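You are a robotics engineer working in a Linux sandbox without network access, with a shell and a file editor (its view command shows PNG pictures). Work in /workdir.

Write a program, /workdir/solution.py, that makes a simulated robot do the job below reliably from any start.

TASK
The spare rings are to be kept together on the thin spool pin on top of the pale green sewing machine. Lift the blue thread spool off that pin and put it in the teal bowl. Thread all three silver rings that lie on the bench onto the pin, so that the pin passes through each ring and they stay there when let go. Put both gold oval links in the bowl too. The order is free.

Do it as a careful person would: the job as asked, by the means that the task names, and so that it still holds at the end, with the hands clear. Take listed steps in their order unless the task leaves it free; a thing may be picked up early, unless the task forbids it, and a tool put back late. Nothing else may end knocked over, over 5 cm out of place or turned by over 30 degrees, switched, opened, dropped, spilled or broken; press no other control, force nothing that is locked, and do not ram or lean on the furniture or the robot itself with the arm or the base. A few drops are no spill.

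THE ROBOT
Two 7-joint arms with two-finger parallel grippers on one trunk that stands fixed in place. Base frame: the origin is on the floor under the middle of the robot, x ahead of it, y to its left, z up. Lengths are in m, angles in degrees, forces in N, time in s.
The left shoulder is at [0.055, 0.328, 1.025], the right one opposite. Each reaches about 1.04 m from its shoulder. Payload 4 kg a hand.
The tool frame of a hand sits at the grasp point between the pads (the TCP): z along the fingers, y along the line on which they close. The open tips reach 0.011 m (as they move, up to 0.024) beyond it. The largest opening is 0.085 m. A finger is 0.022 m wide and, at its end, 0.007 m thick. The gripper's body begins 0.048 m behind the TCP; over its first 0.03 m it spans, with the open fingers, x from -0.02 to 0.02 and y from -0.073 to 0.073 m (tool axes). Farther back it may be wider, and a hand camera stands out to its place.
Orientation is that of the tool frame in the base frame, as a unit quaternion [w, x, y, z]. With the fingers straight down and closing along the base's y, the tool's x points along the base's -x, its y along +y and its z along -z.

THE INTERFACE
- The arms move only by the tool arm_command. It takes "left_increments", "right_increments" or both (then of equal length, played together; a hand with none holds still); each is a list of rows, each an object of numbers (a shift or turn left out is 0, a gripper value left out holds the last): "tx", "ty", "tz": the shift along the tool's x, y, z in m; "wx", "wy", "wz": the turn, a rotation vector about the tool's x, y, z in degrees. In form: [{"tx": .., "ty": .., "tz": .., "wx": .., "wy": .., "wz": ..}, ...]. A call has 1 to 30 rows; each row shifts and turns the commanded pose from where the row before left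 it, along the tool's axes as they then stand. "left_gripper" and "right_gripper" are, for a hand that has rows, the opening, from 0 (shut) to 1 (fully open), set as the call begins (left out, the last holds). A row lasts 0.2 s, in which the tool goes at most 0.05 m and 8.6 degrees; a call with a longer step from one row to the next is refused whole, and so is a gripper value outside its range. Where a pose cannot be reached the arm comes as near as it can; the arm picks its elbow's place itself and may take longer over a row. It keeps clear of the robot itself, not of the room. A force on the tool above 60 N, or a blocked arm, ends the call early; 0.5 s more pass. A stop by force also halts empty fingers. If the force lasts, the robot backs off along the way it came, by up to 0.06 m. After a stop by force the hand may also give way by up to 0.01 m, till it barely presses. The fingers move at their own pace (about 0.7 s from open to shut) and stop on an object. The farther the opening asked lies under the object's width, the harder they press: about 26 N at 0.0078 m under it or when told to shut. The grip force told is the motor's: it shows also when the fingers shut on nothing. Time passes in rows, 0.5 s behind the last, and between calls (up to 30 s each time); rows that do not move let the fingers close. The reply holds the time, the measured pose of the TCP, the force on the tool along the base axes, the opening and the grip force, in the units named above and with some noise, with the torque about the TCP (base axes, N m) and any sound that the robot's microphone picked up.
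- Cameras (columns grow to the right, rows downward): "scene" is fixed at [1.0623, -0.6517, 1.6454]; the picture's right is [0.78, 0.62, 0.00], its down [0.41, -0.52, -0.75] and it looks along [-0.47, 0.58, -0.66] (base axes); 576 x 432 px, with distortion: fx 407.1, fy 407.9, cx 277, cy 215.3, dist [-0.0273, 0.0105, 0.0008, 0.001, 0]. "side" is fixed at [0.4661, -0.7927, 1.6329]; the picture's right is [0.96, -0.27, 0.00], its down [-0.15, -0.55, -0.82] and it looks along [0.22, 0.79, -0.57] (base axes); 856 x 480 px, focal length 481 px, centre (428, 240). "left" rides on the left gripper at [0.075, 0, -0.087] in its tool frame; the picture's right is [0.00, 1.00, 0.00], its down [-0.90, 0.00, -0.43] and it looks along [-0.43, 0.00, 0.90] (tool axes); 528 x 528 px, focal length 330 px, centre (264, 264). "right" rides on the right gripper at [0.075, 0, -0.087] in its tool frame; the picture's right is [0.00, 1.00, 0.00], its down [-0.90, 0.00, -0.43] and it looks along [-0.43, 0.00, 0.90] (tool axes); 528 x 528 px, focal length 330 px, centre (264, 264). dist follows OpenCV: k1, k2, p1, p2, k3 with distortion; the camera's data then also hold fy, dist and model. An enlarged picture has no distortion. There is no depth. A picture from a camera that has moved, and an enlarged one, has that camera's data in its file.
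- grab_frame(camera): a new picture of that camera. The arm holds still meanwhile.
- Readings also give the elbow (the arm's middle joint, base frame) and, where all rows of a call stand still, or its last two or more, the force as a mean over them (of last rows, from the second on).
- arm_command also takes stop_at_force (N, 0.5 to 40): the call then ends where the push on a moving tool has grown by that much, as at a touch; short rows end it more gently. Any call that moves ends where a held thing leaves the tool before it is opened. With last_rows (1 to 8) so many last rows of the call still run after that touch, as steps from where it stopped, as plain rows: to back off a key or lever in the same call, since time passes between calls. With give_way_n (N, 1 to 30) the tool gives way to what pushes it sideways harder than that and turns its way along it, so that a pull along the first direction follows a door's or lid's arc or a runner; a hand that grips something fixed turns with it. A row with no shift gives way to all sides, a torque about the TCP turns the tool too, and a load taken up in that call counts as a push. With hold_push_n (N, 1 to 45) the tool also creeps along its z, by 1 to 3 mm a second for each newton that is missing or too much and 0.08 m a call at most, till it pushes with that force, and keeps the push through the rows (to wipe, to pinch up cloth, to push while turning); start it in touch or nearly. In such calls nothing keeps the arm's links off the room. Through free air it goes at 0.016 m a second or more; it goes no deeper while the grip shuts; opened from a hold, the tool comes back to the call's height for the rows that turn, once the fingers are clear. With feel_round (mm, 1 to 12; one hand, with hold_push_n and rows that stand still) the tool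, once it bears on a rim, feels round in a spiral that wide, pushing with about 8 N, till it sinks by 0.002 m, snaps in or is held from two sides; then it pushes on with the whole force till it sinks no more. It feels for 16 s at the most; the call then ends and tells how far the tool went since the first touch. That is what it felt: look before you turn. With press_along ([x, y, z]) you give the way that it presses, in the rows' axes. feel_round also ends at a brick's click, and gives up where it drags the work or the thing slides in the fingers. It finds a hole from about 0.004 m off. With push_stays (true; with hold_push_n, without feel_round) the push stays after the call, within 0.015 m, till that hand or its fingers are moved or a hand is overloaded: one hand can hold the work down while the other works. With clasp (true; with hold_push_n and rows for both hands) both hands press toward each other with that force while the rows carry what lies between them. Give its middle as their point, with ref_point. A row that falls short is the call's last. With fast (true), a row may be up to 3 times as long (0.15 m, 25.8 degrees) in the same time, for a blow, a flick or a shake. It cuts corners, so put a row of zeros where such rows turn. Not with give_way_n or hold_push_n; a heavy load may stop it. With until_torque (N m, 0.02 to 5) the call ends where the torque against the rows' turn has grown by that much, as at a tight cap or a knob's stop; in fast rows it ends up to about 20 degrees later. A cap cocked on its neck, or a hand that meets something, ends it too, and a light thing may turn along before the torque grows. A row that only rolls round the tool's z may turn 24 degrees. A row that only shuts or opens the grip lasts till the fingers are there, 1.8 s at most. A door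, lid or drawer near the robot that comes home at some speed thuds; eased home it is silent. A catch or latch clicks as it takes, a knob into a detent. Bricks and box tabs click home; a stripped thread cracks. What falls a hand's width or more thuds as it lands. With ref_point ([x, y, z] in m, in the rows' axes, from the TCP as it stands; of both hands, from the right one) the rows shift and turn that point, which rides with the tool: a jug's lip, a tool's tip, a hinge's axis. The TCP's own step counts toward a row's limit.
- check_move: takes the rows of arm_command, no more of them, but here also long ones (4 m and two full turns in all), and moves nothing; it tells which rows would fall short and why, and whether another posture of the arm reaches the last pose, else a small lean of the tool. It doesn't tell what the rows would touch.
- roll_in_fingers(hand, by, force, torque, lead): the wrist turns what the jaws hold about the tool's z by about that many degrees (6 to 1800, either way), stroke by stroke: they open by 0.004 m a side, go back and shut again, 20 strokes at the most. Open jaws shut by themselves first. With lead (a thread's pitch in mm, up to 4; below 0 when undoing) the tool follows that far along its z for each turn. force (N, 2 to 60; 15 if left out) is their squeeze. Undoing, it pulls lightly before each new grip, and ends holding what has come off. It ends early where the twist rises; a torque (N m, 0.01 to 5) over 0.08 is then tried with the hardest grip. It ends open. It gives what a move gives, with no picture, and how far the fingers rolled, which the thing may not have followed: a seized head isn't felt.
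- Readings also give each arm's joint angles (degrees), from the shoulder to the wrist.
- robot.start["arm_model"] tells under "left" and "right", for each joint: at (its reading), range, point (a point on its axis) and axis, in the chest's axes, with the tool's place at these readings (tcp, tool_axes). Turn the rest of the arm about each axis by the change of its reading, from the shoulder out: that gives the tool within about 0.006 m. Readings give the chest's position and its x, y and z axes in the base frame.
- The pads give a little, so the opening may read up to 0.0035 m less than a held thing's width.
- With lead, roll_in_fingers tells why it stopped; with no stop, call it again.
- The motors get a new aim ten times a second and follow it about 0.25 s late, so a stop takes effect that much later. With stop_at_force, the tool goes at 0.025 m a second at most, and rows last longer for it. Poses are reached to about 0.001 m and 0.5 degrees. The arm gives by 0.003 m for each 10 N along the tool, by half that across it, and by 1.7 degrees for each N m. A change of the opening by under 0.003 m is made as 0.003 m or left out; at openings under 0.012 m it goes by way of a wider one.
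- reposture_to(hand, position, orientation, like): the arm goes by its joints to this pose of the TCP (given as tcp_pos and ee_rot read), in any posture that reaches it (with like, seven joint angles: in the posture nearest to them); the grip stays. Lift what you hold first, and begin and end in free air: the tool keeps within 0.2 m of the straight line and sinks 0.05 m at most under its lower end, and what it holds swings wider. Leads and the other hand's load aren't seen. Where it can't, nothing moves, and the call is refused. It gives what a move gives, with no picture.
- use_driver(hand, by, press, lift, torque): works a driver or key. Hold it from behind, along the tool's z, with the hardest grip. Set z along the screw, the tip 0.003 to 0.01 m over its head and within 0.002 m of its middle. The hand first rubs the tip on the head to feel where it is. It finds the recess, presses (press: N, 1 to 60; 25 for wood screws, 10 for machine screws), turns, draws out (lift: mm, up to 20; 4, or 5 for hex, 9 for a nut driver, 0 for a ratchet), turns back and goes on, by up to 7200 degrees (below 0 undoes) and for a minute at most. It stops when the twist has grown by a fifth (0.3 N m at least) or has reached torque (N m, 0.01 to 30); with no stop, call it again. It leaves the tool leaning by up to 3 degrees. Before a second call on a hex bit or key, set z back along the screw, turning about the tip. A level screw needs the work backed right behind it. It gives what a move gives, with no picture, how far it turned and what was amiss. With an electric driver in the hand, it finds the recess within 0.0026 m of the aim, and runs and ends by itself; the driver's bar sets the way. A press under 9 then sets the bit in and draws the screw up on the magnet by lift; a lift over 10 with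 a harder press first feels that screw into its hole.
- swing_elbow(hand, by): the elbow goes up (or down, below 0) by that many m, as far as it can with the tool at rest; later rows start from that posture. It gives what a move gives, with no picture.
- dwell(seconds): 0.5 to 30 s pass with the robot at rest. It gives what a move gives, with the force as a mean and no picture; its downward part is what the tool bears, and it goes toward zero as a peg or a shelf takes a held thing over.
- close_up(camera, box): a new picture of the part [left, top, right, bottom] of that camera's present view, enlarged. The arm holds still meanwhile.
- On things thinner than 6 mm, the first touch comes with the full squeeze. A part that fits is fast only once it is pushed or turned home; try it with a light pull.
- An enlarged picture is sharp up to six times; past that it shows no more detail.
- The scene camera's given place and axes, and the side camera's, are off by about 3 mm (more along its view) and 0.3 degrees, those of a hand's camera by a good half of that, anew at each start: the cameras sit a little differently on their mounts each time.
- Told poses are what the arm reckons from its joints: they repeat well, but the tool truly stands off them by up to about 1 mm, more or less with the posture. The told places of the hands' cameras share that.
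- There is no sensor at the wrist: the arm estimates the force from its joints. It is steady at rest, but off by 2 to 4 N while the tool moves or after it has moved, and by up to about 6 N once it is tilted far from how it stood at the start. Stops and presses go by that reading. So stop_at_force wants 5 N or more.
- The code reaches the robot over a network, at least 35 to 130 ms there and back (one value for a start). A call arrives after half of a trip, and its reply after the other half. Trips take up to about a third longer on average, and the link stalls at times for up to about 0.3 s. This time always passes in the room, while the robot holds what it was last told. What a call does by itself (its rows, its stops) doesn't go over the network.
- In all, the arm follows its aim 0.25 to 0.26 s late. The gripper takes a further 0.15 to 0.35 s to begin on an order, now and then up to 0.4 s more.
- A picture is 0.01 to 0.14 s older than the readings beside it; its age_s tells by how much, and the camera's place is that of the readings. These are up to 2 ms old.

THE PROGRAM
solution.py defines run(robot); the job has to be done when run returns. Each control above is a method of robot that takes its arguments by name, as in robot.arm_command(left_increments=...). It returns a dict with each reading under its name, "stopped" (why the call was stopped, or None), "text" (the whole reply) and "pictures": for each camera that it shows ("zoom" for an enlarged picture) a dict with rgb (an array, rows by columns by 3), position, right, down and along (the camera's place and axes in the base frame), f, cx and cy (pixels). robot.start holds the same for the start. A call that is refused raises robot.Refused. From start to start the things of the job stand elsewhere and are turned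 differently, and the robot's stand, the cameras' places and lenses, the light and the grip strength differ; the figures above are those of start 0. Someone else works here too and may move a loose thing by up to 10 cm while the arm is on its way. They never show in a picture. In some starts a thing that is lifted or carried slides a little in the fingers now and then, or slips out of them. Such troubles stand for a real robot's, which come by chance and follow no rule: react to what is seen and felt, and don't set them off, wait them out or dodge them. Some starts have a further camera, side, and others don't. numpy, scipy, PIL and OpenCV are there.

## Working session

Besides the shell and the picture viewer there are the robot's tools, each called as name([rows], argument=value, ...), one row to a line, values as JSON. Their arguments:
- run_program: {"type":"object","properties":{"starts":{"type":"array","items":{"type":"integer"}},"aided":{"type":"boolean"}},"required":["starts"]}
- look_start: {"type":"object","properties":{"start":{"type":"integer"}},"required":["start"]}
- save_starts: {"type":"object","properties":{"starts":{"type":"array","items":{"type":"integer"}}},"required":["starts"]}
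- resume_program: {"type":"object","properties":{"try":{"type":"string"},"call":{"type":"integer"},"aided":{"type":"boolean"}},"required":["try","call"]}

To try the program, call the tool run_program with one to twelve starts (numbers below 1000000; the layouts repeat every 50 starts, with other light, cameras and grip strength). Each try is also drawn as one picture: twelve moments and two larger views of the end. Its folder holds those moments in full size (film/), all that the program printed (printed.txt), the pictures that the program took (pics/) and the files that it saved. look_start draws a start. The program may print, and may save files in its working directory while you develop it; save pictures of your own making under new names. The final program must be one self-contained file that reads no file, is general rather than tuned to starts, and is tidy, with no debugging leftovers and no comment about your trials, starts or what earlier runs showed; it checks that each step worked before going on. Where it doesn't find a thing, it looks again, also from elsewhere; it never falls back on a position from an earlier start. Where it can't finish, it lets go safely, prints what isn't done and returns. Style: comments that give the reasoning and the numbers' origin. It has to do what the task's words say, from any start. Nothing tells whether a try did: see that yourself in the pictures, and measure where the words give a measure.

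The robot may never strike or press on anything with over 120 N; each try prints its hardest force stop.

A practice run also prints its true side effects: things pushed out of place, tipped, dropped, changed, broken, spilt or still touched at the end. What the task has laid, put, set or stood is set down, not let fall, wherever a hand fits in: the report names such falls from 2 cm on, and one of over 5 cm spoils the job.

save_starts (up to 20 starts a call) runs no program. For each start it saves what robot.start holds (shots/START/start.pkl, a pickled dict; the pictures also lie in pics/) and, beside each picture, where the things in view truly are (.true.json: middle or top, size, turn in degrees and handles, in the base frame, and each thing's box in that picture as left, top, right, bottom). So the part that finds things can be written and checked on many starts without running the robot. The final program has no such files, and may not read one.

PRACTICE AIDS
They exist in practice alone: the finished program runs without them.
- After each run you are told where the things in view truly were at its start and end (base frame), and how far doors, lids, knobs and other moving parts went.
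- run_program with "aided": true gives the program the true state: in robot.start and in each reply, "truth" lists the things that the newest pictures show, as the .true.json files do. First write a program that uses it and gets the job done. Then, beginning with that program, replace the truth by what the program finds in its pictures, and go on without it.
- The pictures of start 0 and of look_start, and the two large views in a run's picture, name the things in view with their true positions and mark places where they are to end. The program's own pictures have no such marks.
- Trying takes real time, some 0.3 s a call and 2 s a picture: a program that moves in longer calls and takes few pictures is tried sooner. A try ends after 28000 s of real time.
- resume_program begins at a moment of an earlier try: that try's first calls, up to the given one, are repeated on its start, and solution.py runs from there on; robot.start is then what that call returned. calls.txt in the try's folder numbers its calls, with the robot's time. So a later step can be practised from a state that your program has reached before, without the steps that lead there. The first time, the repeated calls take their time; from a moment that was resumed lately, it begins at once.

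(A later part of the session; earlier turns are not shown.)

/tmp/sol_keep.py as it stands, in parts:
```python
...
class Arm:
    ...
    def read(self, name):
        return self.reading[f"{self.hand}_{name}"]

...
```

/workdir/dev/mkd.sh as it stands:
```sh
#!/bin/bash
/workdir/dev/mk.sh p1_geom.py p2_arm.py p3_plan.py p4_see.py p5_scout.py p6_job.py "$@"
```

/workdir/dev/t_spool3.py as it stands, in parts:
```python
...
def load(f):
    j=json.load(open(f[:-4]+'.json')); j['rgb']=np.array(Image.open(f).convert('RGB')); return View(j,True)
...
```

run_program(starts=[643,645,646,647,648,649,600,601,602,603,604,605])

```text
start 643: the program ran to its end; ended at 307 s after 115 calls; force stops 0; side effects: none; picture: runs/037_start643/film.png
truly, at the start (base frame, m): thread spool middle [0.885, -0.05, 1.092], turned -90.0 degrees; bowl middle [0.597, 0.228, 0.831], turned -84.0 degrees; harness ring middle [0.755, 0.043, 0.803], turned -11.0 degrees; spool pin top [0.885, -0.05, 1.07], turned -90.0 degrees; harness ring middle [0.925, -0.283, 0.803], turned 100.0 degrees; harness ring middle [0.799, -0.29, 0.803], turned -5.0 degrees; hook link middle [0.687, -0.165, 0.802], turned -176.0 degrees; hook link middle [0.528, 0.097, 0.802], turned 69.0 degrees
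truly, at the end (base frame, m): thread spool middle [0.597, 0.231, 0.828], turned -141.0 degrees; bowl middle [0.597, 0.228, 0.831], turned -84.0 degrees; harness ring middle [0.879, -0.049, 1.073], turned -1.0 degrees; spool pin top [0.885, -0.05, 1.07], turned -90.0 degrees; harness ring middle [0.883, -0.049, 1.085], turned 121.0 degrees; harness ring middle [0.882, -0.046, 1.079], turned -5.0 degrees; hook link middle [0.596, 0.231, 0.806], turned -88.0 degrees; hook link middle [0.595, 0.232, 0.811], turned 95.0 degrees
truly, parts that move: sewing machine start button slides from 0 (shut) to 3 (open) mm: -0 at the start, -0 to -0 on the way, -0 at the end; sewing machine hand wheel turns from 0 (shut) to 360 (open) degrees: -0 at the start, -0 to -0 on the way, -0 at the end; ribbon drawer slides from 0 (shut) to 340 (open) mm: 0 at the start, 0 to 0 on the way, 0 at the end; presser foot lifter slides from 0 (shut) to 30 (open) mm: 0.3 at the start, 0.3 to 0.3 on the way, 0.3 at the end; bells drawer slides from 0 (shut) to 120 (open) mm: 0 at the start, 0 to 0 on the way, 0 at the end
link: it is not where it was seen
Done: spool and links in the bowl, rings on the pin.

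start 645: the program ran to its end; ended at 441 s after 168 calls; force stops 0; side effects: none; picture: runs/037_start645/film.png
truly, at the start (base frame, m): thread spool middle [0.885, 0.0, 1.092], turned -90.0 degrees; bowl middle [0.678, 0.258, 0.831], turned -106.0 degrees; harness ring middle [0.79, -0.174, 0.803], turned 156.0 degrees; spool pin top [0.885, 0.0, 1.07], turned -90.0 degrees; harness ring middle [0.838, -0.289, 0.803], turned -31.0 degrees; harness ring middle [0.564, -0.02, 0.803], turned -147.0 degrees; hook link middle [0.595, -0.142, 0.802], turned 98.0 degrees; hook link middle [0.63, 0.078, 0.802], turned 56.0 degrees
truly, at the end (base frame, m): thread spool middle [0.673, 0.267, 0.826], turned -126.0 degrees; bowl middle [0.678, 0.258, 0.831], turned -106.0 degrees; harness ring middle [0.879, 0.002, 1.085], turned 104.0 degrees; spool pin top [0.885, 0.0, 1.07], turned -90.0 degrees; harness ring middle [0.878, 0.003, 1.073], turned -62.0 degrees; harness ring middle [0.878, 0.0, 1.079], turned -175.0 degrees; hook link middle [0.678, 0.261, 0.81], turned -133.0 degrees; hook link middle [0.682, 0.256, 0.806], turned 49.0 degrees
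truly, parts that move: sewing machine start button slides from 0 (shut) to 3 (open) mm: -0 at the start, -0 to -0 on the way, -0 at the end; ribbon drawer slides from 0 (shut) to 340 (open) mm: 0 at the start, 0 to 0 on the way, 0 at the end; presser foot lifter slides from 0 (shut) to 30 (open) mm: 0.3 at the start, 0.3 to 0.3 on the way, 0.3 at the end; sewing machine hand wheel turns from 0 (shut) to 360 (open) degrees: -0 at the start, -0 to -0 on the way, -0 at the end; bells drawer slides from 0 (shut) to 120 (open) mm: 0 at the start, 0 to 0 on the way, 0 at the end
link: it slipped out of the fingers just over its place
spool: it lies otherwise than was thought
ring: the jaws shut to 38 mm and do not have it
ring: it slipped out of the fingers
ring: the jaws shut to 31 mm and do not have it
ring: the jaws shut to 38 mm and do not have it
ring: the jaws shut to 36 mm and do not have it
Done: spool and links in the bowl, rings on the pin.

start 646: the program ran to its end; ended at 488 s after 188 calls; force stops 0; side effects: harness ring on the floor; picture: runs/037_start646/film.png
truly, at the start (base frame, m): thread spool middle [0.885, -0.05, 1.092], turned -90.0 degrees; bowl middle [0.571, 0.265, 0.831], turned 163.0 degrees; harness ring middle [0.697, -0.227, 0.803], turned -134.0 degrees; spool pin top [0.885, -0.05, 1.07], turned -90.0 degrees; harness ring middle [0.537, -0.345, 0.803], turned 90.0 degrees; harness ring middle [0.672, -0.1, 0.803], turned 49.0 degrees; hook link middle [0.749, 0.067, 0.802], turned -171.0 degrees; hook link middle [0.542, -0.104, 0.802], turned 115.0 degrees
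truly, at the end (base frame, m): thread spool middle [0.571, 0.259, 0.828], turned -140.0 degrees; bowl middle [0.571, 0.265, 0.831], turned 163.0 degrees; harness ring middle [0.82, -0.046, 0.003], turned -124.0 degrees; spool pin top [0.885, -0.05, 1.07], turned -90.0 degrees; harness ring middle [0.882, -0.053, 1.073], turned 161.0 degrees; harness ring middle [0.884, -0.053, 1.079], turned 48.0 degrees; hook link middle [0.575, 0.269, 0.811], turned -104.0 degrees; hook link middle [0.569, 0.268, 0.806], turned 114.0 degrees
truly, parts that move: sewing machine start button slides from 0 (shut) to 3 (open) mm: -0 at the start, -0 to -0 on the way, -0 at the end; ribbon drawer slides from 0 (shut) to 340 (open) mm: 0 at the start, 0 to 0 on the way, 0 at the end; presser foot lifter slides from 0 (shut) to 30 (open) mm: 0.3 at the start, 0.3 to 0.3 on the way, 0.3 at the end; sewing machine hand wheel turns from 0 (shut) to 360 (open) degrees: -0 at the start, -0 to -0 on the way, -0 at the end; bells drawer slides from 0 (shut) to 120 (open) mm: 0 at the start, 0 to 0 on the way, 0 at the end; felt drawer slides from 0 (shut) to 340 (open) mm: 0 at the start, 0 to 0 on the way, 0 at the end; hutch lamp switch turns from 0 (shut) to 50 (open) degrees: 50 at the start, 50 to 50 on the way, 50 at the end; button press lever turns from 0 (shut) to 70 (open) degrees: -0 at the start, -0 to -0 on the way, -0 at the end
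link: it slipped out of the fingers
ring: it slipped out of the fingers
Not done: 1 ring(s) not on the pin

start 647: the program ran to its end; ended at 470 s after 187 calls; force stops 0; side effects: none; picture: runs/037_start647/film.png
truly, at the start (base frame, m): thread spool middle [0.885, -0.05, 1.092], turned -90.0 degrees; bowl middle [0.573, 0.294, 0.831], turned -57.0 degrees; harness ring middle [0.533, -0.244, 0.803], turned 72.0 degrees; spool pin top [0.885, -0.05, 1.07], turned -90.0 degrees; harness ring middle [0.622, -0.187, 0.803], turned 134.0 degrees; harness ring middle [0.751, -0.036, 0.803], turned 171.0 degrees; hook link middle [0.689, 0.058, 0.802], turned 85.0 degrees; hook link middle [0.728, 0.199, 0.802], turned 43.0 degrees
truly, at the end (base frame, m): thread spool middle [0.567, 0.289, 0.828], turned -21.0 degrees; bowl middle [0.573, 0.294, 0.831], turned -57.0 degrees; harness ring middle [0.886, -0.049, 1.073], turned 130.0 degrees; spool pin top [0.885, -0.05, 1.07], turned -90.0 degrees; harness ring middle [0.882, -0.047, 1.085], turned -178.0 degrees; harness ring middle [0.885, -0.049, 1.079], turned 123.0 degrees; hook link middle [0.57, 0.289, 0.811], turned -106.0 degrees; hook link middle [0.576, 0.299, 0.806], turned 85.0 degrees
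truly, parts that move: sewing machine start button slides from 0 (shut) to 3 (open) mm: -0 at the start, -0 to -0 on the way, -0 at the end; sewing machine hand wheel turns from 0 (shut) to 360 (open) degrees: -0 at the start, -0 to -0 on the way, -0 at the end; ribbon drawer slides from 0 (shut) to 340 (open) mm: 0 at the start, 0 to 0 on the way, 0 at the end; presser foot lifter slides from 0 (shut) to 30 (open) mm: 0.3 at the start, 0.3 to 0.3 on the way, 0.3 at the end; bells drawer slides from 0 (shut) to 120 (open) mm: 0 at the start, 0 to 0 on the way, 0 at the end; hutch lamp switch turns from 0 (shut) to 50 (open) degrees: 50 at the start, 50 to 50 on the way, 50 at the end
link: it slipped out of the fingers
ring: it slipped out of the fingers
ring: it slipped out of the fingers
ring: it slipped out of the fingers
ring: it slipped out of the fingers
Done: spool and links in the bowl, rings on the pin.

start 648: the program ran to its end; ended at 287 s after 113 calls; force stops 0; side effects: none; picture: runs/037_start648/film.png
truly, at the start (base frame, m): thread spool middle [0.885, -0.05, 1.092], turned -90.0 degrees; bowl middle [0.608, 0.177, 0.831], turned -161.0 degrees; harness ring middle [0.846, -0.232, 0.803], turned -95.0 degrees; spool pin top [0.885, -0.05, 1.07], turned -90.0 degrees; harness ring middle [0.582, -0.032, 0.803], turned 126.0 degrees; harness ring middle [0.551, 0.064, 0.803], turned -7.0 degrees; hook link middle [0.674, -0.069, 0.802], turned -99.0 degrees; hook link middle [0.725, 0.135, 0.802], turned 68.0 degrees
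truly, at the end (base frame, m): thread spool middle [0.608, 0.175, 0.828], turned -167.0 degrees; bowl middle [0.608, 0.177, 0.831], turned -161.0 degrees; harness ring middle [0.883, -0.054, 1.073], turned -84.0 degrees; spool pin top [0.885, -0.05, 1.07], turned -90.0 degrees; harness ring middle [0.883, -0.052, 1.085], turned 148.0 degrees; harness ring middle [0.883, -0.055, 1.079], turned -27.0 degrees; hook link middle [0.607, 0.176, 0.806], turned -93.0 degrees; hook link middle [0.606, 0.179, 0.811], turned 85.0 degrees
truly, parts that move: sewing machine start button slides from 0 (shut) to 3 (open) mm: -0 at the start, -0 to -0 on the way, -0 at the end; sewing machine hand wheel turns from 0 (shut) to 360 (open) degrees: -0 at the start, -0 to -0 on the way, -0 at the end; ribbon drawer slides from 0 (shut) to 340 (open) mm: 0 at the start, 0 to 0 on the way, 0 at the end; presser foot lifter slides from 0 (shut) to 30 (open) mm: 0.3 at the start, 0.3 to 0.3 on the way, 0.3 at the end; bells drawer slides from 0 (shut) to 120 (open) mm: 0 at the start, 0 to 0 on the way, 0 at the end
link: it slipped out of the fingers just over its place
ring: it is not where it was seen
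Done: spool and links in the bowl, rings on the pin.

start 649: the program ran to its end; ended at 308 s after 122 calls; force stops 0; side effects: none; picture: runs/037_start649/film.png
truly, at the start (base frame, m): thread spool middle [0.935, -0.05, 1.092], turned -90.0 degrees; bowl middle [0.649, 0.267, 0.831], turned 81.0 degrees; harness ring middle [0.674, -0.285, 0.803], turned 93.0 degrees; spool pin top [0.935, -0.05, 1.07], turned -90.0 degrees; harness ring middle [0.782, -0.281, 0.803], turned 161.0 degrees; harness ring middle [0.612, -0.073, 0.803], turned 177.0 degrees; hook link middle [0.593, -0.205, 0.802], turned 135.0 degrees; hook link middle [0.612, 0.132, 0.802], turned -77.0 degrees
truly, at the end (base frame, m): thread spool middle [0.648, 0.266, 0.828], turned -20.0 degrees; bowl middle [0.649, 0.267, 0.831], turned 81.0 degrees; harness ring middle [0.935, -0.048, 1.085], turned -94.0 degrees; spool pin top [0.935, -0.05, 1.07], turned -90.0 degrees; harness ring middle [0.937, -0.051, 1.079], turned -137.0 degrees; harness ring middle [0.933, -0.049, 1.073], turned 150.0 degrees; hook link middle [0.646, 0.265, 0.806], turned -128.0 degrees; hook link middle [0.649, 0.27, 0.811], turned -121.0 degrees
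truly, parts that move: sewing machine start button slides from 0 (shut) to 3 (open) mm: -0 at the start, -0 to -0 on the way, -0 at the end; sewing machine hand wheel turns from 0 (shut) to 360 (open) degrees: -0 at the start, -0 to -0 on the way, -0 at the end; ribbon drawer slides from 0 (shut) to 340 (open) mm: 0 at the start, 0 to 0 on the way, 0 at the end; presser foot lifter slides from 0 (shut) to 30 (open) mm: 0.3 at the start, 0.3 to 0.3 on the way, 0.3 at the end; bells drawer slides from 0 (shut) to 120 (open) mm: 0 at the start, 0 to 0 on the way, 0 at the end
ring: it slipped out of the fingers
Done: spool and links in the bowl, rings on the pin.

start 600: the program ran to its end; ended at 295 s after 111 calls; force stops 0; side effects: none; picture: runs/037_start600/film.png
truly, at the start (base frame, m): thread spool middle [0.885, -0.05, 1.092], turned -90.0 degrees; bowl middle [0.557, 0.167, 0.831], turned -84.0 degrees; harness ring middle [0.874, -0.283, 0.803], turned -85.0 degrees; spool pin top [0.885, -0.05, 1.07], turned -90.0 degrees; harness ring middle [0.623, -0.192, 0.803], turned 32.0 degrees; harness ring middle [0.764, -0.273, 0.803], turned -154.0 degrees; hook link middle [0.562, 0.03, 0.802], turned 57.0 degrees; hook link middle [0.677, 0.199, 0.802], turned 29.0 degrees
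truly, at the end (base frame, m): thread spool middle [0.546, 0.17, 0.828], turned 45.0 degrees; bowl middle [0.557, 0.167, 0.831], turned -84.0 degrees; harness ring middle [0.885, -0.048, 1.085], turned -69.0 degrees; spool pin top [0.885, -0.05, 1.07], turned -90.0 degrees; harness ring middle [0.884, -0.047, 1.073], turned 67.0 degrees; harness ring middle [0.882, -0.048, 1.079], turned -110.0 degrees; hook link middle [0.559, 0.166, 0.811], turned 100.0 degrees; hook link middle [0.558, 0.162, 0.806], turned 128.0 degrees
truly, parts that move: sewing machine start button slides from 0 (shut) to 3 (open) mm: -0 at the start, -0 to -0 on the way, -0 at the end; ribbon drawer slides from 0 (shut) to 340 (open) mm: 0 at the start, 0 to 0 on the way, 0 at the end; presser foot lifter slides from 0 (shut) to 30 (open) mm: 0.3 at the start, 0.3 to 0.3 on the way, 0.3 at the end; sewing machine hand wheel turns from 0 (shut) to 360 (open) degrees: -0 at the start, -0 to -0 on the way, -0 at the end; bells drawer slides from 0 (shut) to 120 (open) mm: 0 at the start, 0 to 0 on the way, 0 at the end
Done: spool and links in the bowl, rings on the pin.

start 601: the program ran to its end; ended at 330 s after 128 calls; force stops 0; side effects: harness ring was let fall 3 cm into its place; picture: runs/037_start601/film.png
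truly, at the start (base frame, m): thread spool middle [0.885, -0.05, 1.092], turned -90.0 degrees; bowl middle [0.646, 0.275, 0.831], turned -134.0 degrees; harness ring middle [0.578, 0.001, 0.803], turned 100.0 degrees; spool pin top [0.885, -0.05, 1.07], turned -90.0 degrees; harness ring middle [0.617, -0.141, 0.803], turned -16.0 degrees; harness ring middle [0.776, -0.209, 0.803], turned -149.0 degrees; hook link middle [0.537, -0.119, 0.802], turned -138.0 degrees; hook link middle [0.696, -0.122, 0.802], turned 107.0 degrees
truly, at the end (base frame, m): thread spool middle [0.647, 0.283, 0.828], turned -16.0 degrees; bowl middle [0.646, 0.275, 0.831], turned -134.0 degrees; harness ring middle [0.883, -0.052, 1.073], turned 95.0 degrees; spool pin top [0.885, -0.05, 1.07], turned -90.0 degrees; harness ring middle [0.883, -0.05, 1.084], turned 19.0 degrees; harness ring middle [0.895, -0.054, 1.078], turned -160.0 degrees; hook link middle [0.645, 0.279, 0.806], turned -118.0 degrees; hook link middle [0.643, 0.27, 0.811], turned -110.0 degrees
truly, parts that move: sewing machine start button slides from 0 (shut) to 3 (open) mm: -0 at the start, -0 to -0 on the way, -0 at the end; ribbon drawer slides from 0 (shut) to 340 (open) mm: 0 at the start, 0 to 0 on the way, 0 at the end; presser foot lifter slides from 0 (shut) to 30 (open) mm: 0.3 at the start, 0.3 to 0.3 on the way, 0.3 at the end; sewing machine hand wheel turns from 0 (shut) to 360 (open) degrees: -0 at the start, -0 to -0 on the way, -0 at the end; bells drawer slides from 0 (shut) to 120 (open) mm: 0 at the start, 0 to 0 on the way, 0 at the end
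ring: it slipped out of the fingers
ring: it slipped out of the fingers
Done: spool and links in the bowl, rings on the pin.

start 602: the program ran to its end; ended at 239 s after 105 calls; force stops 0; side effects: none; picture: runs/037_start602/film.png
truly, at the start (base frame, m): thread spool middle [0.885, -0.1, 1.092], turned -90.0 degrees; bowl middle [0.721, 0.212, 0.831], turned 91.0 degrees; harness ring middle [0.687, -0.066, 0.803], turned 164.0 degrees; spool pin top [0.885, -0.1, 1.07], turned -90.0 degrees; harness ring middle [0.868, -0.352, 0.803], turned -139.0 degrees; harness ring middle [0.727, -0.289, 0.803], turned 130.0 degrees; hook link middle [0.557, 0.056, 0.802], turned 159.0 degrees; hook link middle [0.526, -0.025, 0.802], turned -135.0 degrees
truly, at the end (base frame, m): thread spool middle [0.73, 0.213, 0.828], turned -85.0 degrees; bowl middle [0.721, 0.212, 0.831], turned 91.0 degrees; harness ring middle [0.884, -0.101, 1.073], turned 156.0 degrees; spool pin top [0.885, -0.1, 1.07], turned -90.0 degrees; harness ring middle [0.885, -0.102, 1.085], turned -122.0 degrees; harness ring middle [0.885, -0.101, 1.079], turned 125.0 degrees; hook link middle [0.719, 0.21, 0.806], turned -159.0 degrees; hook link middle [0.72, 0.212, 0.811], turned -179.0 degrees
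truly, parts that move: sewing machine start button slides from 0 (shut) to 3 (open) mm: -0 at the start, -0 to -0 on the way, -0 at the end; ribbon drawer slides from 0 (shut) to 340 (open) mm: 0 at the start, 0 to 0 on the way, 0 at the end; presser foot lifter slides from 0 (shut) to 30 (open) mm: 0.3 at the start, 0.3 to 0.3 on the way, 0.3 at the end; sewing machine hand wheel turns from 0 (shut) to 360 (open) degrees: -0 at the start, -0 to -0 on the way, -0 at the end; bells drawer slides from 0 (shut) to 120 (open) mm: 0 at the start, 0 to 0 on the way, 0 at the end
ring: it is not where it was seen
Done: spool and links in the bowl, rings on the pin.

start 603: the program ran to its end; ended at 298 s after 122 calls; force stops 0; side effects: none; picture: runs/037_start603/film.png
truly, at the start (base frame, m): thread spool middle [0.885, -0.1, 1.092], turned -90.0 degrees; bowl middle [0.577, 0.197, 0.831], turned 44.0 degrees; harness ring middle [0.525, -0.054, 0.803], turned -92.0 degrees; spool pin top [0.885, -0.1, 1.07], turned -90.0 degrees; harness ring middle [0.545, -0.133, 0.803], turned -106.0 degrees; harness ring middle [0.733, -0.281, 0.803], turned -78.0 degrees; hook link middle [0.727, -0.068, 0.802], turned 21.0 degrees; hook link middle [0.558, 0.021, 0.802], turned 121.0 degrees
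truly, at the end (base frame, m): thread spool middle [0.575, 0.21, 0.83], turned 0.0 degrees; bowl middle [0.577, 0.197, 0.831], turned 44.0 degrees; harness ring middle [0.886, -0.1, 1.073], turned -137.0 degrees; spool pin top [0.885, -0.1, 1.07], turned -90.0 degrees; harness ring middle [0.887, -0.099, 1.085], turned -149.0 degrees; harness ring middle [0.883, -0.099, 1.079], turned -65.0 degrees; hook link middle [0.574, 0.2, 0.811], turned 104.0 degrees; hook link middle [0.575, 0.198, 0.806], turned 121.0 degrees
truly, parts that move: sewing machine start button slides from 0 (shut) to 3 (open) mm: -0 at the start, -0 to -0 on the way, -0 at the end; sewing machine hand wheel turns from 0 (shut) to 360 (open) degrees: -0 at the start, -0 to -0 on the way, -0 at the end; ribbon drawer slides from 0 (shut) to 340 (open) mm: 0 at the start, 0 to 0 on the way, 0 at the end; presser foot lifter slides from 0 (shut) to 30 (open) mm: 0.3 at the start, 0.3 to 0.3 on the way, 0.3 at the end; bells drawer slides from 0 (shut) to 120 (open) mm: 0 at the start, 0 to 0 on the way, 0 at the end; snaps drawer slides from 0 (shut) to 120 (open) mm: 0 at the start, 0 to 0 on the way, 0 at the end
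ring: it slipped out of the fingers
Done: spool and links in the bowl, rings on the pin.

start 604: the program ran to its end; ended at 264 s after 110 calls; force stops 0; side effects: none; picture: runs/037_start604/film.png
truly, at the start (base frame, m): thread spool middle [0.885, -0.05, 1.092], turned -90.0 degrees; bowl middle [0.639, 0.256, 0.831], turned 166.0 degrees; harness ring middle [0.81, -0.227, 0.803], turned 21.0 degrees; spool pin top [0.885, -0.05, 1.07], turned -90.0 degrees; harness ring middle [0.73, -0.219, 0.803], turned -170.0 degrees; harness ring middle [0.664, -0.017, 0.803], turned 74.0 degrees; hook link middle [0.595, -0.053, 0.802], turned -51.0 degrees; hook link middle [0.576, 0.03, 0.802], turned -113.0 degrees
truly, at the end (base frame, m): thread spool middle [0.636, 0.259, 0.828], turned -30.0 degrees; bowl middle [0.639, 0.256, 0.831], turned 166.0 degrees; harness ring middle [0.882, -0.051, 1.085], turned 34.0 degrees; spool pin top [0.885, -0.05, 1.07], turned -90.0 degrees; harness ring middle [0.881, -0.052, 1.079], turned -161.0 degrees; harness ring middle [0.879, -0.05, 1.073], turned 64.0 degrees; hook link middle [0.639, 0.253, 0.806], turned 68.0 degrees; hook link middle [0.646, 0.261, 0.811], turned -103.0 degrees
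truly, parts that move: ribbon drawer slides from 0 (shut) to 340 (open) mm: 0 at the start, 0 to 0 on the way, 0 at the end; presser foot lifter slides from 0 (shut) to 30 (open) mm: 0.3 at the start, 0.3 to 0.3 on the way, 0.3 at the end; sewing machine hand wheel turns from 0 (shut) to 360 (open) degrees: -0 at the start, -0 to -0 on the way, -0 at the end; sewing machine start button slides from 0 (shut) to 3 (open) mm: -0 at the start, -0 to -0 on the way, -0 at the end; bells drawer slides from 0 (shut) to 120 (open) mm: 0 at the start, 0 to 0 on the way, 0 at the end
Done: spool and links in the bowl, rings on the pin.

start 605: the program ran to its end; ended at 324 s after 127 calls; force stops 0; side effects: none; picture: runs/037_start605/film.png
truly, at the start (base frame, m): thread spool middle [0.885, 0.0, 1.092], turned -90.0 degrees; bowl middle [0.644, 0.336, 0.831], turned 128.0 degrees; harness ring middle [0.702, 0.118, 0.803], turned 173.0 degrees; spool pin top [0.885, 0.0, 1.07], turned -90.0 degrees; harness ring middle [0.741, -0.148, 0.803], turned 40.0 degrees; harness ring middle [0.536, -0.115, 0.803], turned -160.0 degrees; hook link middle [0.627, -0.204, 0.802], turned -108.0 degrees; hook link middle [0.699, 0.005, 0.802], turned 96.0 degrees
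truly, at the end (base frame, m): thread spool middle [0.651, 0.342, 0.828], turned 164.0 degrees; bowl middle [0.644, 0.336, 0.831], turned 128.0 degrees; harness ring middle [0.884, 0.001, 1.079], turned 128.0 degrees; spool pin top [0.885, 0.0, 1.07], turned -90.0 degrees; harness ring middle [0.885, 0.001, 1.073], turned 44.0 degrees; harness ring middle [0.882, -0.001, 1.085], turned -139.0 degrees; hook link middle [0.645, 0.337, 0.806], turned 67.0 degrees; hook link middle [0.646, 0.33, 0.811], turned -103.0 degrees
truly, parts that move: presser foot lifter slides from 0 (shut) to 30 (open) mm: 0.3 at the start, 0.3 to 0.3 on the way, 0.3 at the end; sewing machine hand wheel turns from 0 (shut) to 360 (open) degrees: -0 at the start, -0 to -0 on the way, -0 at the end; ribbon drawer slides from 0 (shut) to 340 (open) mm: 0 at the start, 0 to 0 on the way, 0 at the end; sewing machine start button slides from 0 (shut) to 3 (open) mm: -0 at the start, -0 to -0 on the way, -0 at the end; bells drawer slides from 0 (shut) to 120 (open) mm: 0 at the start, 0 to 0 on the way, 0 at the end
spool: it slipped out of the fingers
ring: it slipped out of the fingers
Done: spool and links in the bowl, rings on the pin.
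```

```bash
cd /workdir/runs; ls 037_start646 | head; ls 037_start646/pics | wc -l; head -c 1500 037_start646/calls.txt; echo; grep -n -i -E 'left the tool|thud' 037_start646/calls.txt | cut -c1-400
```

```text
calls.txt
film
film.png
pics
printed.txt
solution.py
130
1 2.3 s arm_command
2 10.6 s reposture_to
3 11.8 s arm_command
4 20.3 s reposture_to
5 26.6 s arm_command
6 26.6 s grab_frame
7 31.2 s arm_command
8 34.8 s arm_command
9 34.8 s grab_frame
10 38.5 s arm_command
11 38.6 s grab_frame
12 40.4 s grab_frame
13 40.5 s grab_frame
14 45.7 s arm_command
15 45.7 s grab_frame
16 55.6 s arm_command
17 60.7 s arm_command
18 60.8 s grab_frame
19 63.4 s arm_command
20 63.5 s grab_frame
21 65.2 s arm_command
22 67.1 s arm_command
23 68.3 s arm_command
24 72.0 s arm_command
25 73.5 s dwell
26 78.7 s arm_command
27 84.7 s arm_command
28 84.8 s grab_frame
29 88.5 s arm_command
30 88.6 s grab_frame
31 90.4 s arm_command
32 90.5 s grab_frame
33 92.2 s arm_command
34 94.1 s arm_command
35 95.2 s arm_command
36 99.8 s arm_command
37 99.9 s grab_frame
38 103.7 s arm_command
39 105.3 s arm_command
40 106.3 s arm_command
41 108.8 s arm_command
42 108.9 s grab_frame
43 113.2 s arm_command
44 123.0 s arm_command
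45 123.1 s grab_frame
46 125.6 s arm_command
47 125.7 s grab_frame
48 127.4 s arm_command
49 129.5 s arm_command
50 130.6 s arm_command
51 134.7 s arm_command
52 134.8 s grab_frame
53 137.4 s arm_command
54 139.0 s arm_command
55 140.0 s arm_command
56 142.5 s arm_command
57 142.6 s grab_frame
58 157.5 s arm_command
59 162.1 s arm_command
60 162.2 s grab_frame
61 163.8 s arm_command
62 163.9 s grab_frame
63 168.0 s arm_command
64 169.9 s arm_command
65 172.4 s arm_command
66 182.3 s arm_command
67 182.5 s grab_frame
68 186.7 s arm_command
69 189.
```

View /workdir/runs/037_start646/film.png

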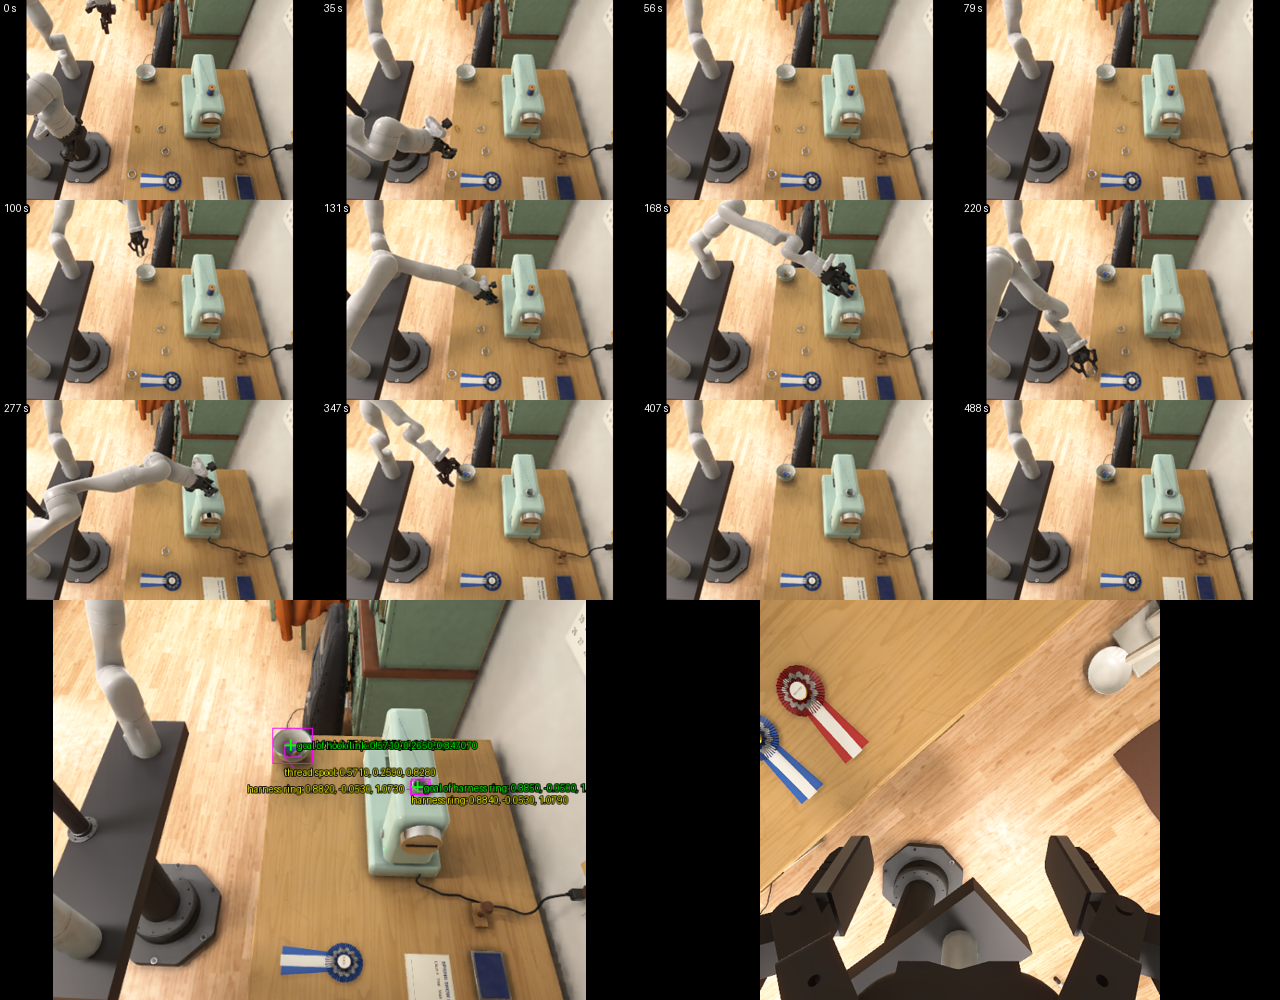

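```bash
cd /workdir/runs; grep -B4 -A3 dwell 037_start646/calls.txt | tail -9; echo; grep -B3 -A2 dwell 037_start601/calls.txt; cp ../solution.py ../dev/final_v1.py; cat > ../solution.py <<'EOF'
def run(robot):
    print(robot.start["text"][:1500])
    print(robot.dwell(seconds=2)["text"][:300])
EOF
```

```text
--
106 289.9 s arm_command
107 291.0 s arm_command
108 292.2 s arm_command
109 296.7 s arm_command
110 298.2 s dwell
111 302.4 s arm_command
112 302.4 s grab_frame
113 304.5 s arm_command

70 180.9 s arm_command
71 182.3 s arm_command
72 183.6 s arm_command
73 185.2 s dwell
74 186.8 s arm_command
75 191.2 s arm_command
--
97 238.6 s arm_command
98 239.7 s arm_command
99 245.0 s arm_command
100 246.6 s dwell
101 250.4 s arm_command
102 250.5 s grab_frame
```

resume_program(try="037_start646", call=109, aided=true)

```text
start 646: the program ran to its end; ended at 299 s after 1 calls; force stops 0; side effects: none; picture: runs/038_start646/film.png
truly, at the start (base frame, m): thread spool middle [0.885, -0.05, 1.092], turned -90.0 degrees; bowl middle [0.571, 0.265, 0.831], turned 163.0 degrees; harness ring middle [0.697, -0.227, 0.803], turned -134.0 degrees; spool pin top [0.885, -0.05, 1.07], turned -90.0 degrees; harness ring middle [0.537, -0.345, 0.803], turned 90.0 degrees; harness ring middle [0.672, -0.1, 0.803], turned 49.0 degrees; hook link middle [0.749, 0.067, 0.802], turned -171.0 degrees; hook link middle [0.542, -0.104, 0.802], turned 115.0 degrees
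truly, at the end (base frame, m): 
truly, parts that move: sewing machine start button slides from 0 (shut) to 3 (open) mm: -0 at the start, -0 to -0 on the way, -0 at the end; ribbon drawer slides from 0 (shut) to 340 (open) mm: 0 at the start, 0 to 0 on the way, 0 at the end; presser foot lifter slides from 0 (shut) to 30 (open) mm: 0.3 at the start, 0.3 to 0.3 on the way, 0.3 at the end; sewing machine hand wheel turns from 0 (shut) to 360 (open) degrees: -0 at the start, -0 to -0 on the way, -0 at the end; bells drawer slides from 0 (shut) to 120 (open) mm: 0 at the start, 0 to 0 on the way, 0 at the end; felt drawer slides from 0 (shut) to 340 (open) mm: 0 at the start, 0 to 0 on the way, 0 at the end
time: 296.4
left_tcp_pos: [0.4277, 0.6385, 1.2001]
left_ee_rot: [-0.037, 0.934, 0.342, 0.1]
left_ft_force: [-0.6, 0.7, -0.2]
left_ft_torque: [-0.14, -0.02, 0.37]
left_finger_gap: 0.0416
left_grip_force: 0.1
left_joint angles: [-41.2, 15.0, -1.7, 61.9, 0.6, 90.9, -0.5]
left_elbow: [0.1379, 0.405, 1.431]
right_tcp_pos: [0.8447, -0.0664, 1.1369]
right_ee_rot: [-0.071, 0.888, 0.147, 0.431]
right_ft_force: [0.7, 0.0, -2.5]
right_ft_torque: [0.27, -0.24, -0.09]
right_finger_gap: 0.0307
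right_grip_force: 0.1
right_joint angles: [6.1, 43.2, -30.6, 52.5, 34.8, 38.3, -18.3]
right_elbow: [0.345, -0.3062, 1.3338]
right joints allow a turn about the tool's z of: [200.0, -200.0]
chest position: [-0.0, 0.0, 1.0247]
chest axes: [[1.0, -0.0001, 0.0], [0.0001, 1.0, 0.0], [0.0, 0.0, 1.0]]
heard: thud
stopped in row 17 (right hand): the held thing left the tool; the commanded pose is now the measured one
time: 299.0
left_tcp_pos: [0.4278, 0.6386, 1.2001]
left_ee_rot: [-0.037, 0.934, 0.342, 0.1]
left_ft_force: [-0.5, 0.7, -0.4]
left_mean force: [-0.44, 0.66, -0.32]
left_ft_torque: [-0.14, -0.02, 0.38]
left_finger_gap: 0.0416
left_grip_force: 0.0
left_joint angles: [-41.2, 15.0, -1.7, 61.9, 0.6, 91.0,
```

```bash
cd /workdir/dev; ./mkd.sh x_log.py; sed -n 95,170p ../runs/037_start645/calls.txt | awk '{printf "%s:%s:%s ", $1,$2,substr($4,1,4)}'; ls ../runs/037_start645/pics | grep png | tr '\n' ' '; cat mont.py
```

```text
95:251.8:arm_ 96:251.9:grab 97:254.5:arm_ 98:254.6:grab 99:256.3:arm_ 100:258.2:arm_ 101:259.7:arm_ 102:261.7:arm_ 103:266.4:arm_ 104:266.5:grab 105:270.7:arm_ 106:270.8:grab 107:272.6:arm_ 108:272.6:grab 109:274.4:arm_ 110:276.0:arm_ 111:277.1:arm_ 112:281.4:arm_ 113:285.4:arm_ 114:287.9:arm_ 115:289.1:arm_ 116:291.1:arm_ 117:291.2:grab 118:296.2:arm_ 119:302.1:arm_ 120:302.2:grab 121:304.0:arm_ 122:304.1:grab 123:306.3:arm_ 124:308.3:arm_ 125:310.5:arm_ 126:312.4:arm_ 127:316.4:arm_ 128:316.5:grab 129:323.6:arm_ 130:327.4:repo 131:332.3:arm_ 132:332.4:grab 133:334.2:arm_ 134:334.2:grab 135:336.0:arm_ 136:337.5:arm_ 137:338.7:arm_ 138:344.4:arm_ 139:346.8:arm_ 140:348.1:arm_ 141:350.1:arm_ 142:350.1:grab 143:355.3:arm_ 144:369.9:repo 145:374.8:arm_ 146:374.8:grab 147:376.7:arm_ 148:376.7:grab 149:378.4:arm_ 150:380.7:arm_ 151:381.8:arm_ 152:388.9:arm_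 153:391.8:arm_ 154:393.2:arm_ 155:395.1:arm_ 156:395.4:grab 157:399.8:arm_ 158:412.2:repo 159:418.8:arm_ 160:418.9:grab 161:424.0:arm_ 162:427.3:arm_ 163:427.3:grab 164:429.8:arm_ 165:429.9:grab 166:435.9:arm_ 167:436.0:grab 168:440.7:arm_ 000_left.png 000_right.png 000_scene.png 000_side.png 009_left.png 011_left.png 013_left.png 016_left.png 018_left.png 024_left.png 030_left.png 035_left.png 037_left.png 044_left.png 051_left.png 057_left.png 060_left.png 062_left.png 069_left.png 075_left.png 080_left.png 082_left.png 091_right.png 095_left.png 097_left.png 105_left.png 109_right.png 111_right.png 118_right.png 120_right.png 122_right.png 129_right.png 132_right.png 134_right.png 144_right.png 148_left.png 150_left.png 156_left.png 161_right.png 163_right.png 172_right.png 177_right.png 179_right.png 188_right.png 193_left.png 196_right.png 198_right.png 200_right.png import sys
from PIL import Image, ImageDraw
out,cols=sys.argv[1],int(sys.argv[2]); fs=sys.argv[3:]
sc=1
if fs[0].startswith('s='): sc=float(fs[0][2:]); fs=fs[1:]
ims=[Image.open(f).convert('RGB') for f in fs]
ims=[i.resize((int(i.width*sc),int(i.height*sc)),Image.LANCZOS) for i in ims] if sc!=1 else ims
w=max(i.width for i in ims);h=max(i.height for i in ims)
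W=Image.new('RGB',(w*cols,h*((len(ims)+cols-1)//cols)))
D=ImageDraw.Draw(W)
for i,im in enumerate(ims):
    W.paste(im,(w*(i%cols),h*(i//cols))); D.text((w*(i%cols)+3,h*(i//cols)+3),fs[i][-38:],fill='red')
W.save(out)
```

run_program(starts=[645,283], aided=true)

```text
start 645: the program ran to its end; ended at 380 s after 145 calls; force stops 0; side effects: none; picture: runs/039_start645/film.png
truly, at the start (base frame, m): thread spool middle [0.885, 0.0, 1.092], turned -90.0 degrees; bowl middle [0.678, 0.258, 0.831], turned -106.0 degrees; harness ring middle [0.79, -0.174, 0.803], turned 156.0 degrees; spool pin top [0.885, 0.0, 1.07], turned -90.0 degrees; harness ring middle [0.838, -0.289, 0.803], turned -31.0 degrees; harness ring middle [0.564, -0.02, 0.803], turned -147.0 degrees; hook link middle [0.595, -0.142, 0.802], turned 98.0 degrees; hook link middle [0.63, 0.078, 0.802], turned 56.0 degrees
truly, at the end (base frame, m): thread spool middle [0.683, 0.259, 0.828], turned -130.0 degrees; bowl middle [0.678, 0.258, 0.831], turned -106.0 degrees; harness ring middle [0.885, 0.001, 1.079], turned 179.0 degrees; spool pin top [0.885, 0.0, 1.07], turned -90.0 degrees; harness ring middle [0.878, 0.002, 1.085], turned 46.0 degrees; harness ring middle [0.885, 0.001, 1.073], turned -128.0 degrees; hook link middle [0.677, 0.259, 0.811], turned -128.0 degrees; hook link middle [0.679, 0.263, 0.806], turned 52.0 degrees
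truly, parts that move: sewing machine start button slides from 0 (shut) to 3 (open) mm: -0 at the start, -0 to -0 on the way, -0 at the end; ribbon drawer slides from 0 (shut) to 340 (open) mm: 0 at the start, 0 to 0 on the way, 0 at the end; presser foot lifter slides from 0 (shut) to 30 (open) mm: 0.3 at the start, 0.3 to 0.3 on the way, 0.3 at the end; sewing machine hand wheel turns from 0 (shut) to 360 (open) degrees: -0 at the start, -0 to -0 on the way, -0 at the end; bells drawer slides from 0 (shut) to 120 (open) mm: 0 at the start, 0 to 0 on the way, 0 at the end
link: it slipped out of the fingers just over its place
spool: it lies otherwise than was thought
ring: the jaws shut to 38 mm and do not have it
ring: it slipped out of the fingers
ring: the jaws shut to 38 mm and do not have it
Done: spool and links in the bowl, rings on the pin.

start 283: the program ran to its end; ended at 315 s after 126 calls; force stops 0; side effects: none; picture: runs/039_start283/film.png
truly, at the start (base frame, m): thread spool middle [0.885, -0.05, 1.092], turned -90.0 degrees; bowl middle [0.604, 0.304, 0.831], turned -90.0 degrees; harness ring middle [0.837, -0.241, 0.803], turned -146.0 degrees; spool pin top [0.885, -0.05, 1.07], turned -90.0 degrees; harness ring middle [0.739, -0.04, 0.803], turned -8.0 degrees; harness ring middle [0.547, 0.013, 0.803], turned -9.0 degrees; hook link middle [0.634, -0.103, 0.802], turned -21.0 degrees; hook link middle [0.56, 0.139, 0.802], turned 41.0 degrees
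truly, at the end (base frame, m): thread spool middle [0.604, 0.309, 0.828], turned -19.0 degrees; bowl middle [0.604, 0.304, 0.831], turned -90.0 degrees; harness ring middle [0.881, -0.052, 1.073], turned -136.0 degrees; spool pin top [0.885, -0.05, 1.07], turned -90.0 degrees; harness ring middle [0.88, -0.052, 1.085], turned -67.0 degrees; harness ring middle [0.881, -0.051, 1.079], turned -5.0 degrees; hook link middle [0.604, 0.309, 0.811], turned 81.0 degrees
truly, parts that move: sewing machine start button slides from 0 (shut) to 3 (open) mm: -0 at the start, -0 to -0 on the way, -0 at the end; ribbon drawer slides from 0 (shut) to 340 (open) mm: 0 at the start, 0 to 0 on the way, 0 at the end; presser foot lifter slides from 0 (shut) to 30 (open) mm: 0.3 at the start, 0.3 to 0.3 on the way, 0.3 at the end; sewing machine hand wheel turns from 0 (shut) to 360 (open) degrees: -0 at the start, -0 to -0 on the way, -0 at the end; bells drawer slides from 0 (shut) to 120 (open) mm: 0 at the start, 0 to 0 on the way, 0 at the end
ring: the jaws shut to 38 mm and do not have it
Done: spool and links in the bowl, rings on the pin.
```

```bash
cd /workdir/runs; for r in 039_start645 039_start283; do echo == $r; grep -n -B12 'jaws shut' $r/log.txt | grep -E 'choose_grasp|sight|feel|set_gap|jaws' | cut -c1-230; done; echo; grep -B6 'lies otherwise' 039_start645/log.txt | cut -c1-200; echo; grep -h -E ' sight ring' 039_*/log.txt | cut -c1-120
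```

```text
== 039_start645
108-[181.3 #62]  sight ring [ 0.564 -0.017  0.803] up 0.87 err [-0.4  3.4 -0. ]
112-[183.3 #64]  sight ring [ 0.563 -0.016  0.803] up 0.87 err [-1.4  4.  -0. ]
113-[185.1 #65]  feel 0.0014 left [  0.558  -0.01    0.821 -54.436  47.905] gap 0.0571 F [0.7, 2.0, -0.3] q [-12  60 -53 116 -27 -24  77]
114-[187.0 #66]  set_gap 0.0310 -> 0.0376
115-[188.7 #67]  set_gap 0.0570 -> 0.0576
116:[188.7 #67] !! lift Lost the jaws shut to 38 mm and do not have it [ 0.5626 -0.016   0.803 ]
172-[260.4 #98]  sight ring [ 0.841 -0.29   0.803] up 0.88 err [ 3.4 -1.2  0. ]
176-[262.3 #100]  sight ring [ 0.842 -0.29   0.803] up 0.88 err [ 4.  -1.2  0. ]
177-[264.1 #101]  feel 0.0017 right [ 0.834 -0.292  0.822  2.617 48.157] gap 0.0571 F [-1.5, 1.6, 3.9] q [  4  54   3  86  10  -8 -11]
178-[265.5 #102]  set_gap 0.0310 -> 0.0384
179-[267.3 #103]  set_gap 0.0570 -> 0.0576
180:[267.3 #103] !! lift Lost the jaws shut to 38 mm and do not have it [ 0.842  -0.2902  0.803 ]
== 039_start283
117-[205.9 #72]  sight ring [ 0.74  -0.038  0.803] up 0.88 err [ 1.1  1.8 -0. ]
121-[208.3 #74]  sight ring [ 0.741 -0.038  0.803] up 0.88 err [ 1.7  2.4 -0. ]
122-[210.2 #75]  feel 0.0015 right [ 0.734 -0.041  0.821 23.186 47.783] gap 0.0567 F [-1.3, 1.1, 4.6] q [ 34  52  17  95  32 -17 -41]
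123-[212.5 #76]  set_gap 0.0310 -> 0.0383
124-[214.5 #77]  set_gap 0.0570 -> 0.0567
125:[214.5 #77] !! lift Lost the jaws shut to 38 mm and do not have it [ 0.7407 -0.0376  0.803 ]

[103.0 #42]  choose_grasp left [  0.883   0.002   1.102 -21.72   62.   ] open 0.056 cost 3.1 
[103.0 #42]  route [[-0.07, 0.03, 1.17]]
[116.6 #44]  picture left [  0.826   0.025   1.171 -21.822  61.769] gap 0.0556 F [-0.8, 1.3, -0.3] q [ 12  37 -20  64  32  21 -22]
[116.6 #44]  see_bowl (False, array([0.6747, 0.2595, 0.8   ]))
[116.6 #44]  take_in ring [ 0.563 -0.016  0.803] up 0.86 | ring [ 0.835 -0.288  0.803] up 0.82 | spool [ 0.891 -0.001  1.092] up 1.00 | ring [ 0.795 -0.172  0.803] up 0.82
[116.6 #44]  sight spool [0.882 0.003 1.092] up 1.00 err [-3.2  3.5  0.5]
[116.6 #44] !! correct Setback it lies otherwise than was thought 

[205.9 #72]  sight ring [ 0.74  -0.038  0.803] up 0.88 err [ 1.1  1.8 -0. ]
[208.3 #74]  sight ring [ 0.741 -0.038  0.803] up 0.88 err [ 1.7  2.4 -0. ]
[224.2 #82]  sight ring [ 0.839 -0.239  0.803] up 0.86 err [ 1.8  1.7 -0. ]
[226.1 #84]  sight ring [ 0.839 -0.239  0.803] up 0.87 err [ 1.7  2.  -0. ]
[246.3 #94]  sight ring [0.548 0.015 0.803] up 0.87 err [ 1.3  1.9 -0. ]
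[248.2 #96]  sight ring [0.549 0.015 0.803] up 0.87 err [1.7 1.9 0. ]
[275.3 #107]  sight ring [ 0.726 -0.041  0.803] up 0.86 err [-0.8  2.2  0. ]
[277.3 #109]  sight ring [ 0.727 -0.041  0.803] up 0.86 err [-0.2  2.3 -0. ]
[181.3 #62]  sight ring [ 0.564 -0.017  0.803] up 0.87 err [-0.4  3.4 -0. ]
[183.3 #64]  sight ring [ 0.563 -0.016  0.803] up 0.87 err [-1.4  4.  -0. ]
[212.8 #74]  sight ring [ 0.571 -0.028  0.803] up 0.87 err [-2.   3.2 -0. ]
[214.6 #76]  sight ring [ 0.57  -0.027  0.803] up 0.87 err [-2.6  4.  -0. ]
[241.0 #87]  sight ring [ 0.793 -0.175  0.803] up 0.86 err [ 3.4 -1.   0. ]
[242.9 #89]  sight ring [ 0.794 -0.174  0.803] up 0.87 err [ 3.9 -0.3  0. ]
[260.4 #98]  sight ring [ 0.841 -0.29   0.803] up 0.88 err [ 3.4 -1.2  0. ]
[262.3 #100]  sight ring [ 0.842 -0.29   0.803] up 0.88 err [ 4.  -1.2  0. ]
[283.1 #109]  sight ring [ 0.745 -0.152  0.803] up 0.87 err [-1.1  3.6 -0. ]
[284.8 #111]  sight ring [ 0.744 -0.152  0.803] up 0.87 err [-1.6  4.1 -0. ]
[309.8 #122]  sight ring [ 0.831 -0.293  0.803] up 0.87 err [ 0.1 -3.4 -0. ]
[311.7 #124]  sight ring [ 0.832 -0.294  0.803] up 0.87 err [ 0.9 -3.7 -0. ]
```

```bash
cd /workdir/runs/039_start645; python3 - <<'EOF'
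import json,glob,re,numpy as np,cv2
S=json.load(open('shots.json')); P=sorted(f for f in glob.glob('pics/*.png') if '000_' not in f)
print(len(S),len(P)); 
L=[l for l in open('log.txt') if ' picture ' in l]
print(len(L))
for i,(s,p) in enumerate(zip(S,P)):
    if s['tag']=='sight' or i<4: print(i,p,s['tag'],s['camera'])
print(open(P[5].replace('.png','.json')).read())
print(L[5])
EOF
```

```text
38 38
38
0 pics/009_left.png g left
1 pics/011_left.png g left
2 pics/014_left.png g left
3 pics/017_left.png g left
{"position": [0.6278, 0.1977, 1.0353], "right": [0.8086, -0.5883, 0.0055], "down": [-0.5875, -0.8081, -0.043], "along": [0.0298, 0.0316, -0.999], "f": 330.4, "cx": 264.0, "cy": 264.0, "age_s": 0.042}
[ 50.1 #19]  picture left [ 0.614  0.176  0.923 53.913 27.933] gap 0.0240 F [-0.4, -0.5, 0.2] q [ 51  43  38  81   3  55 -78]
```

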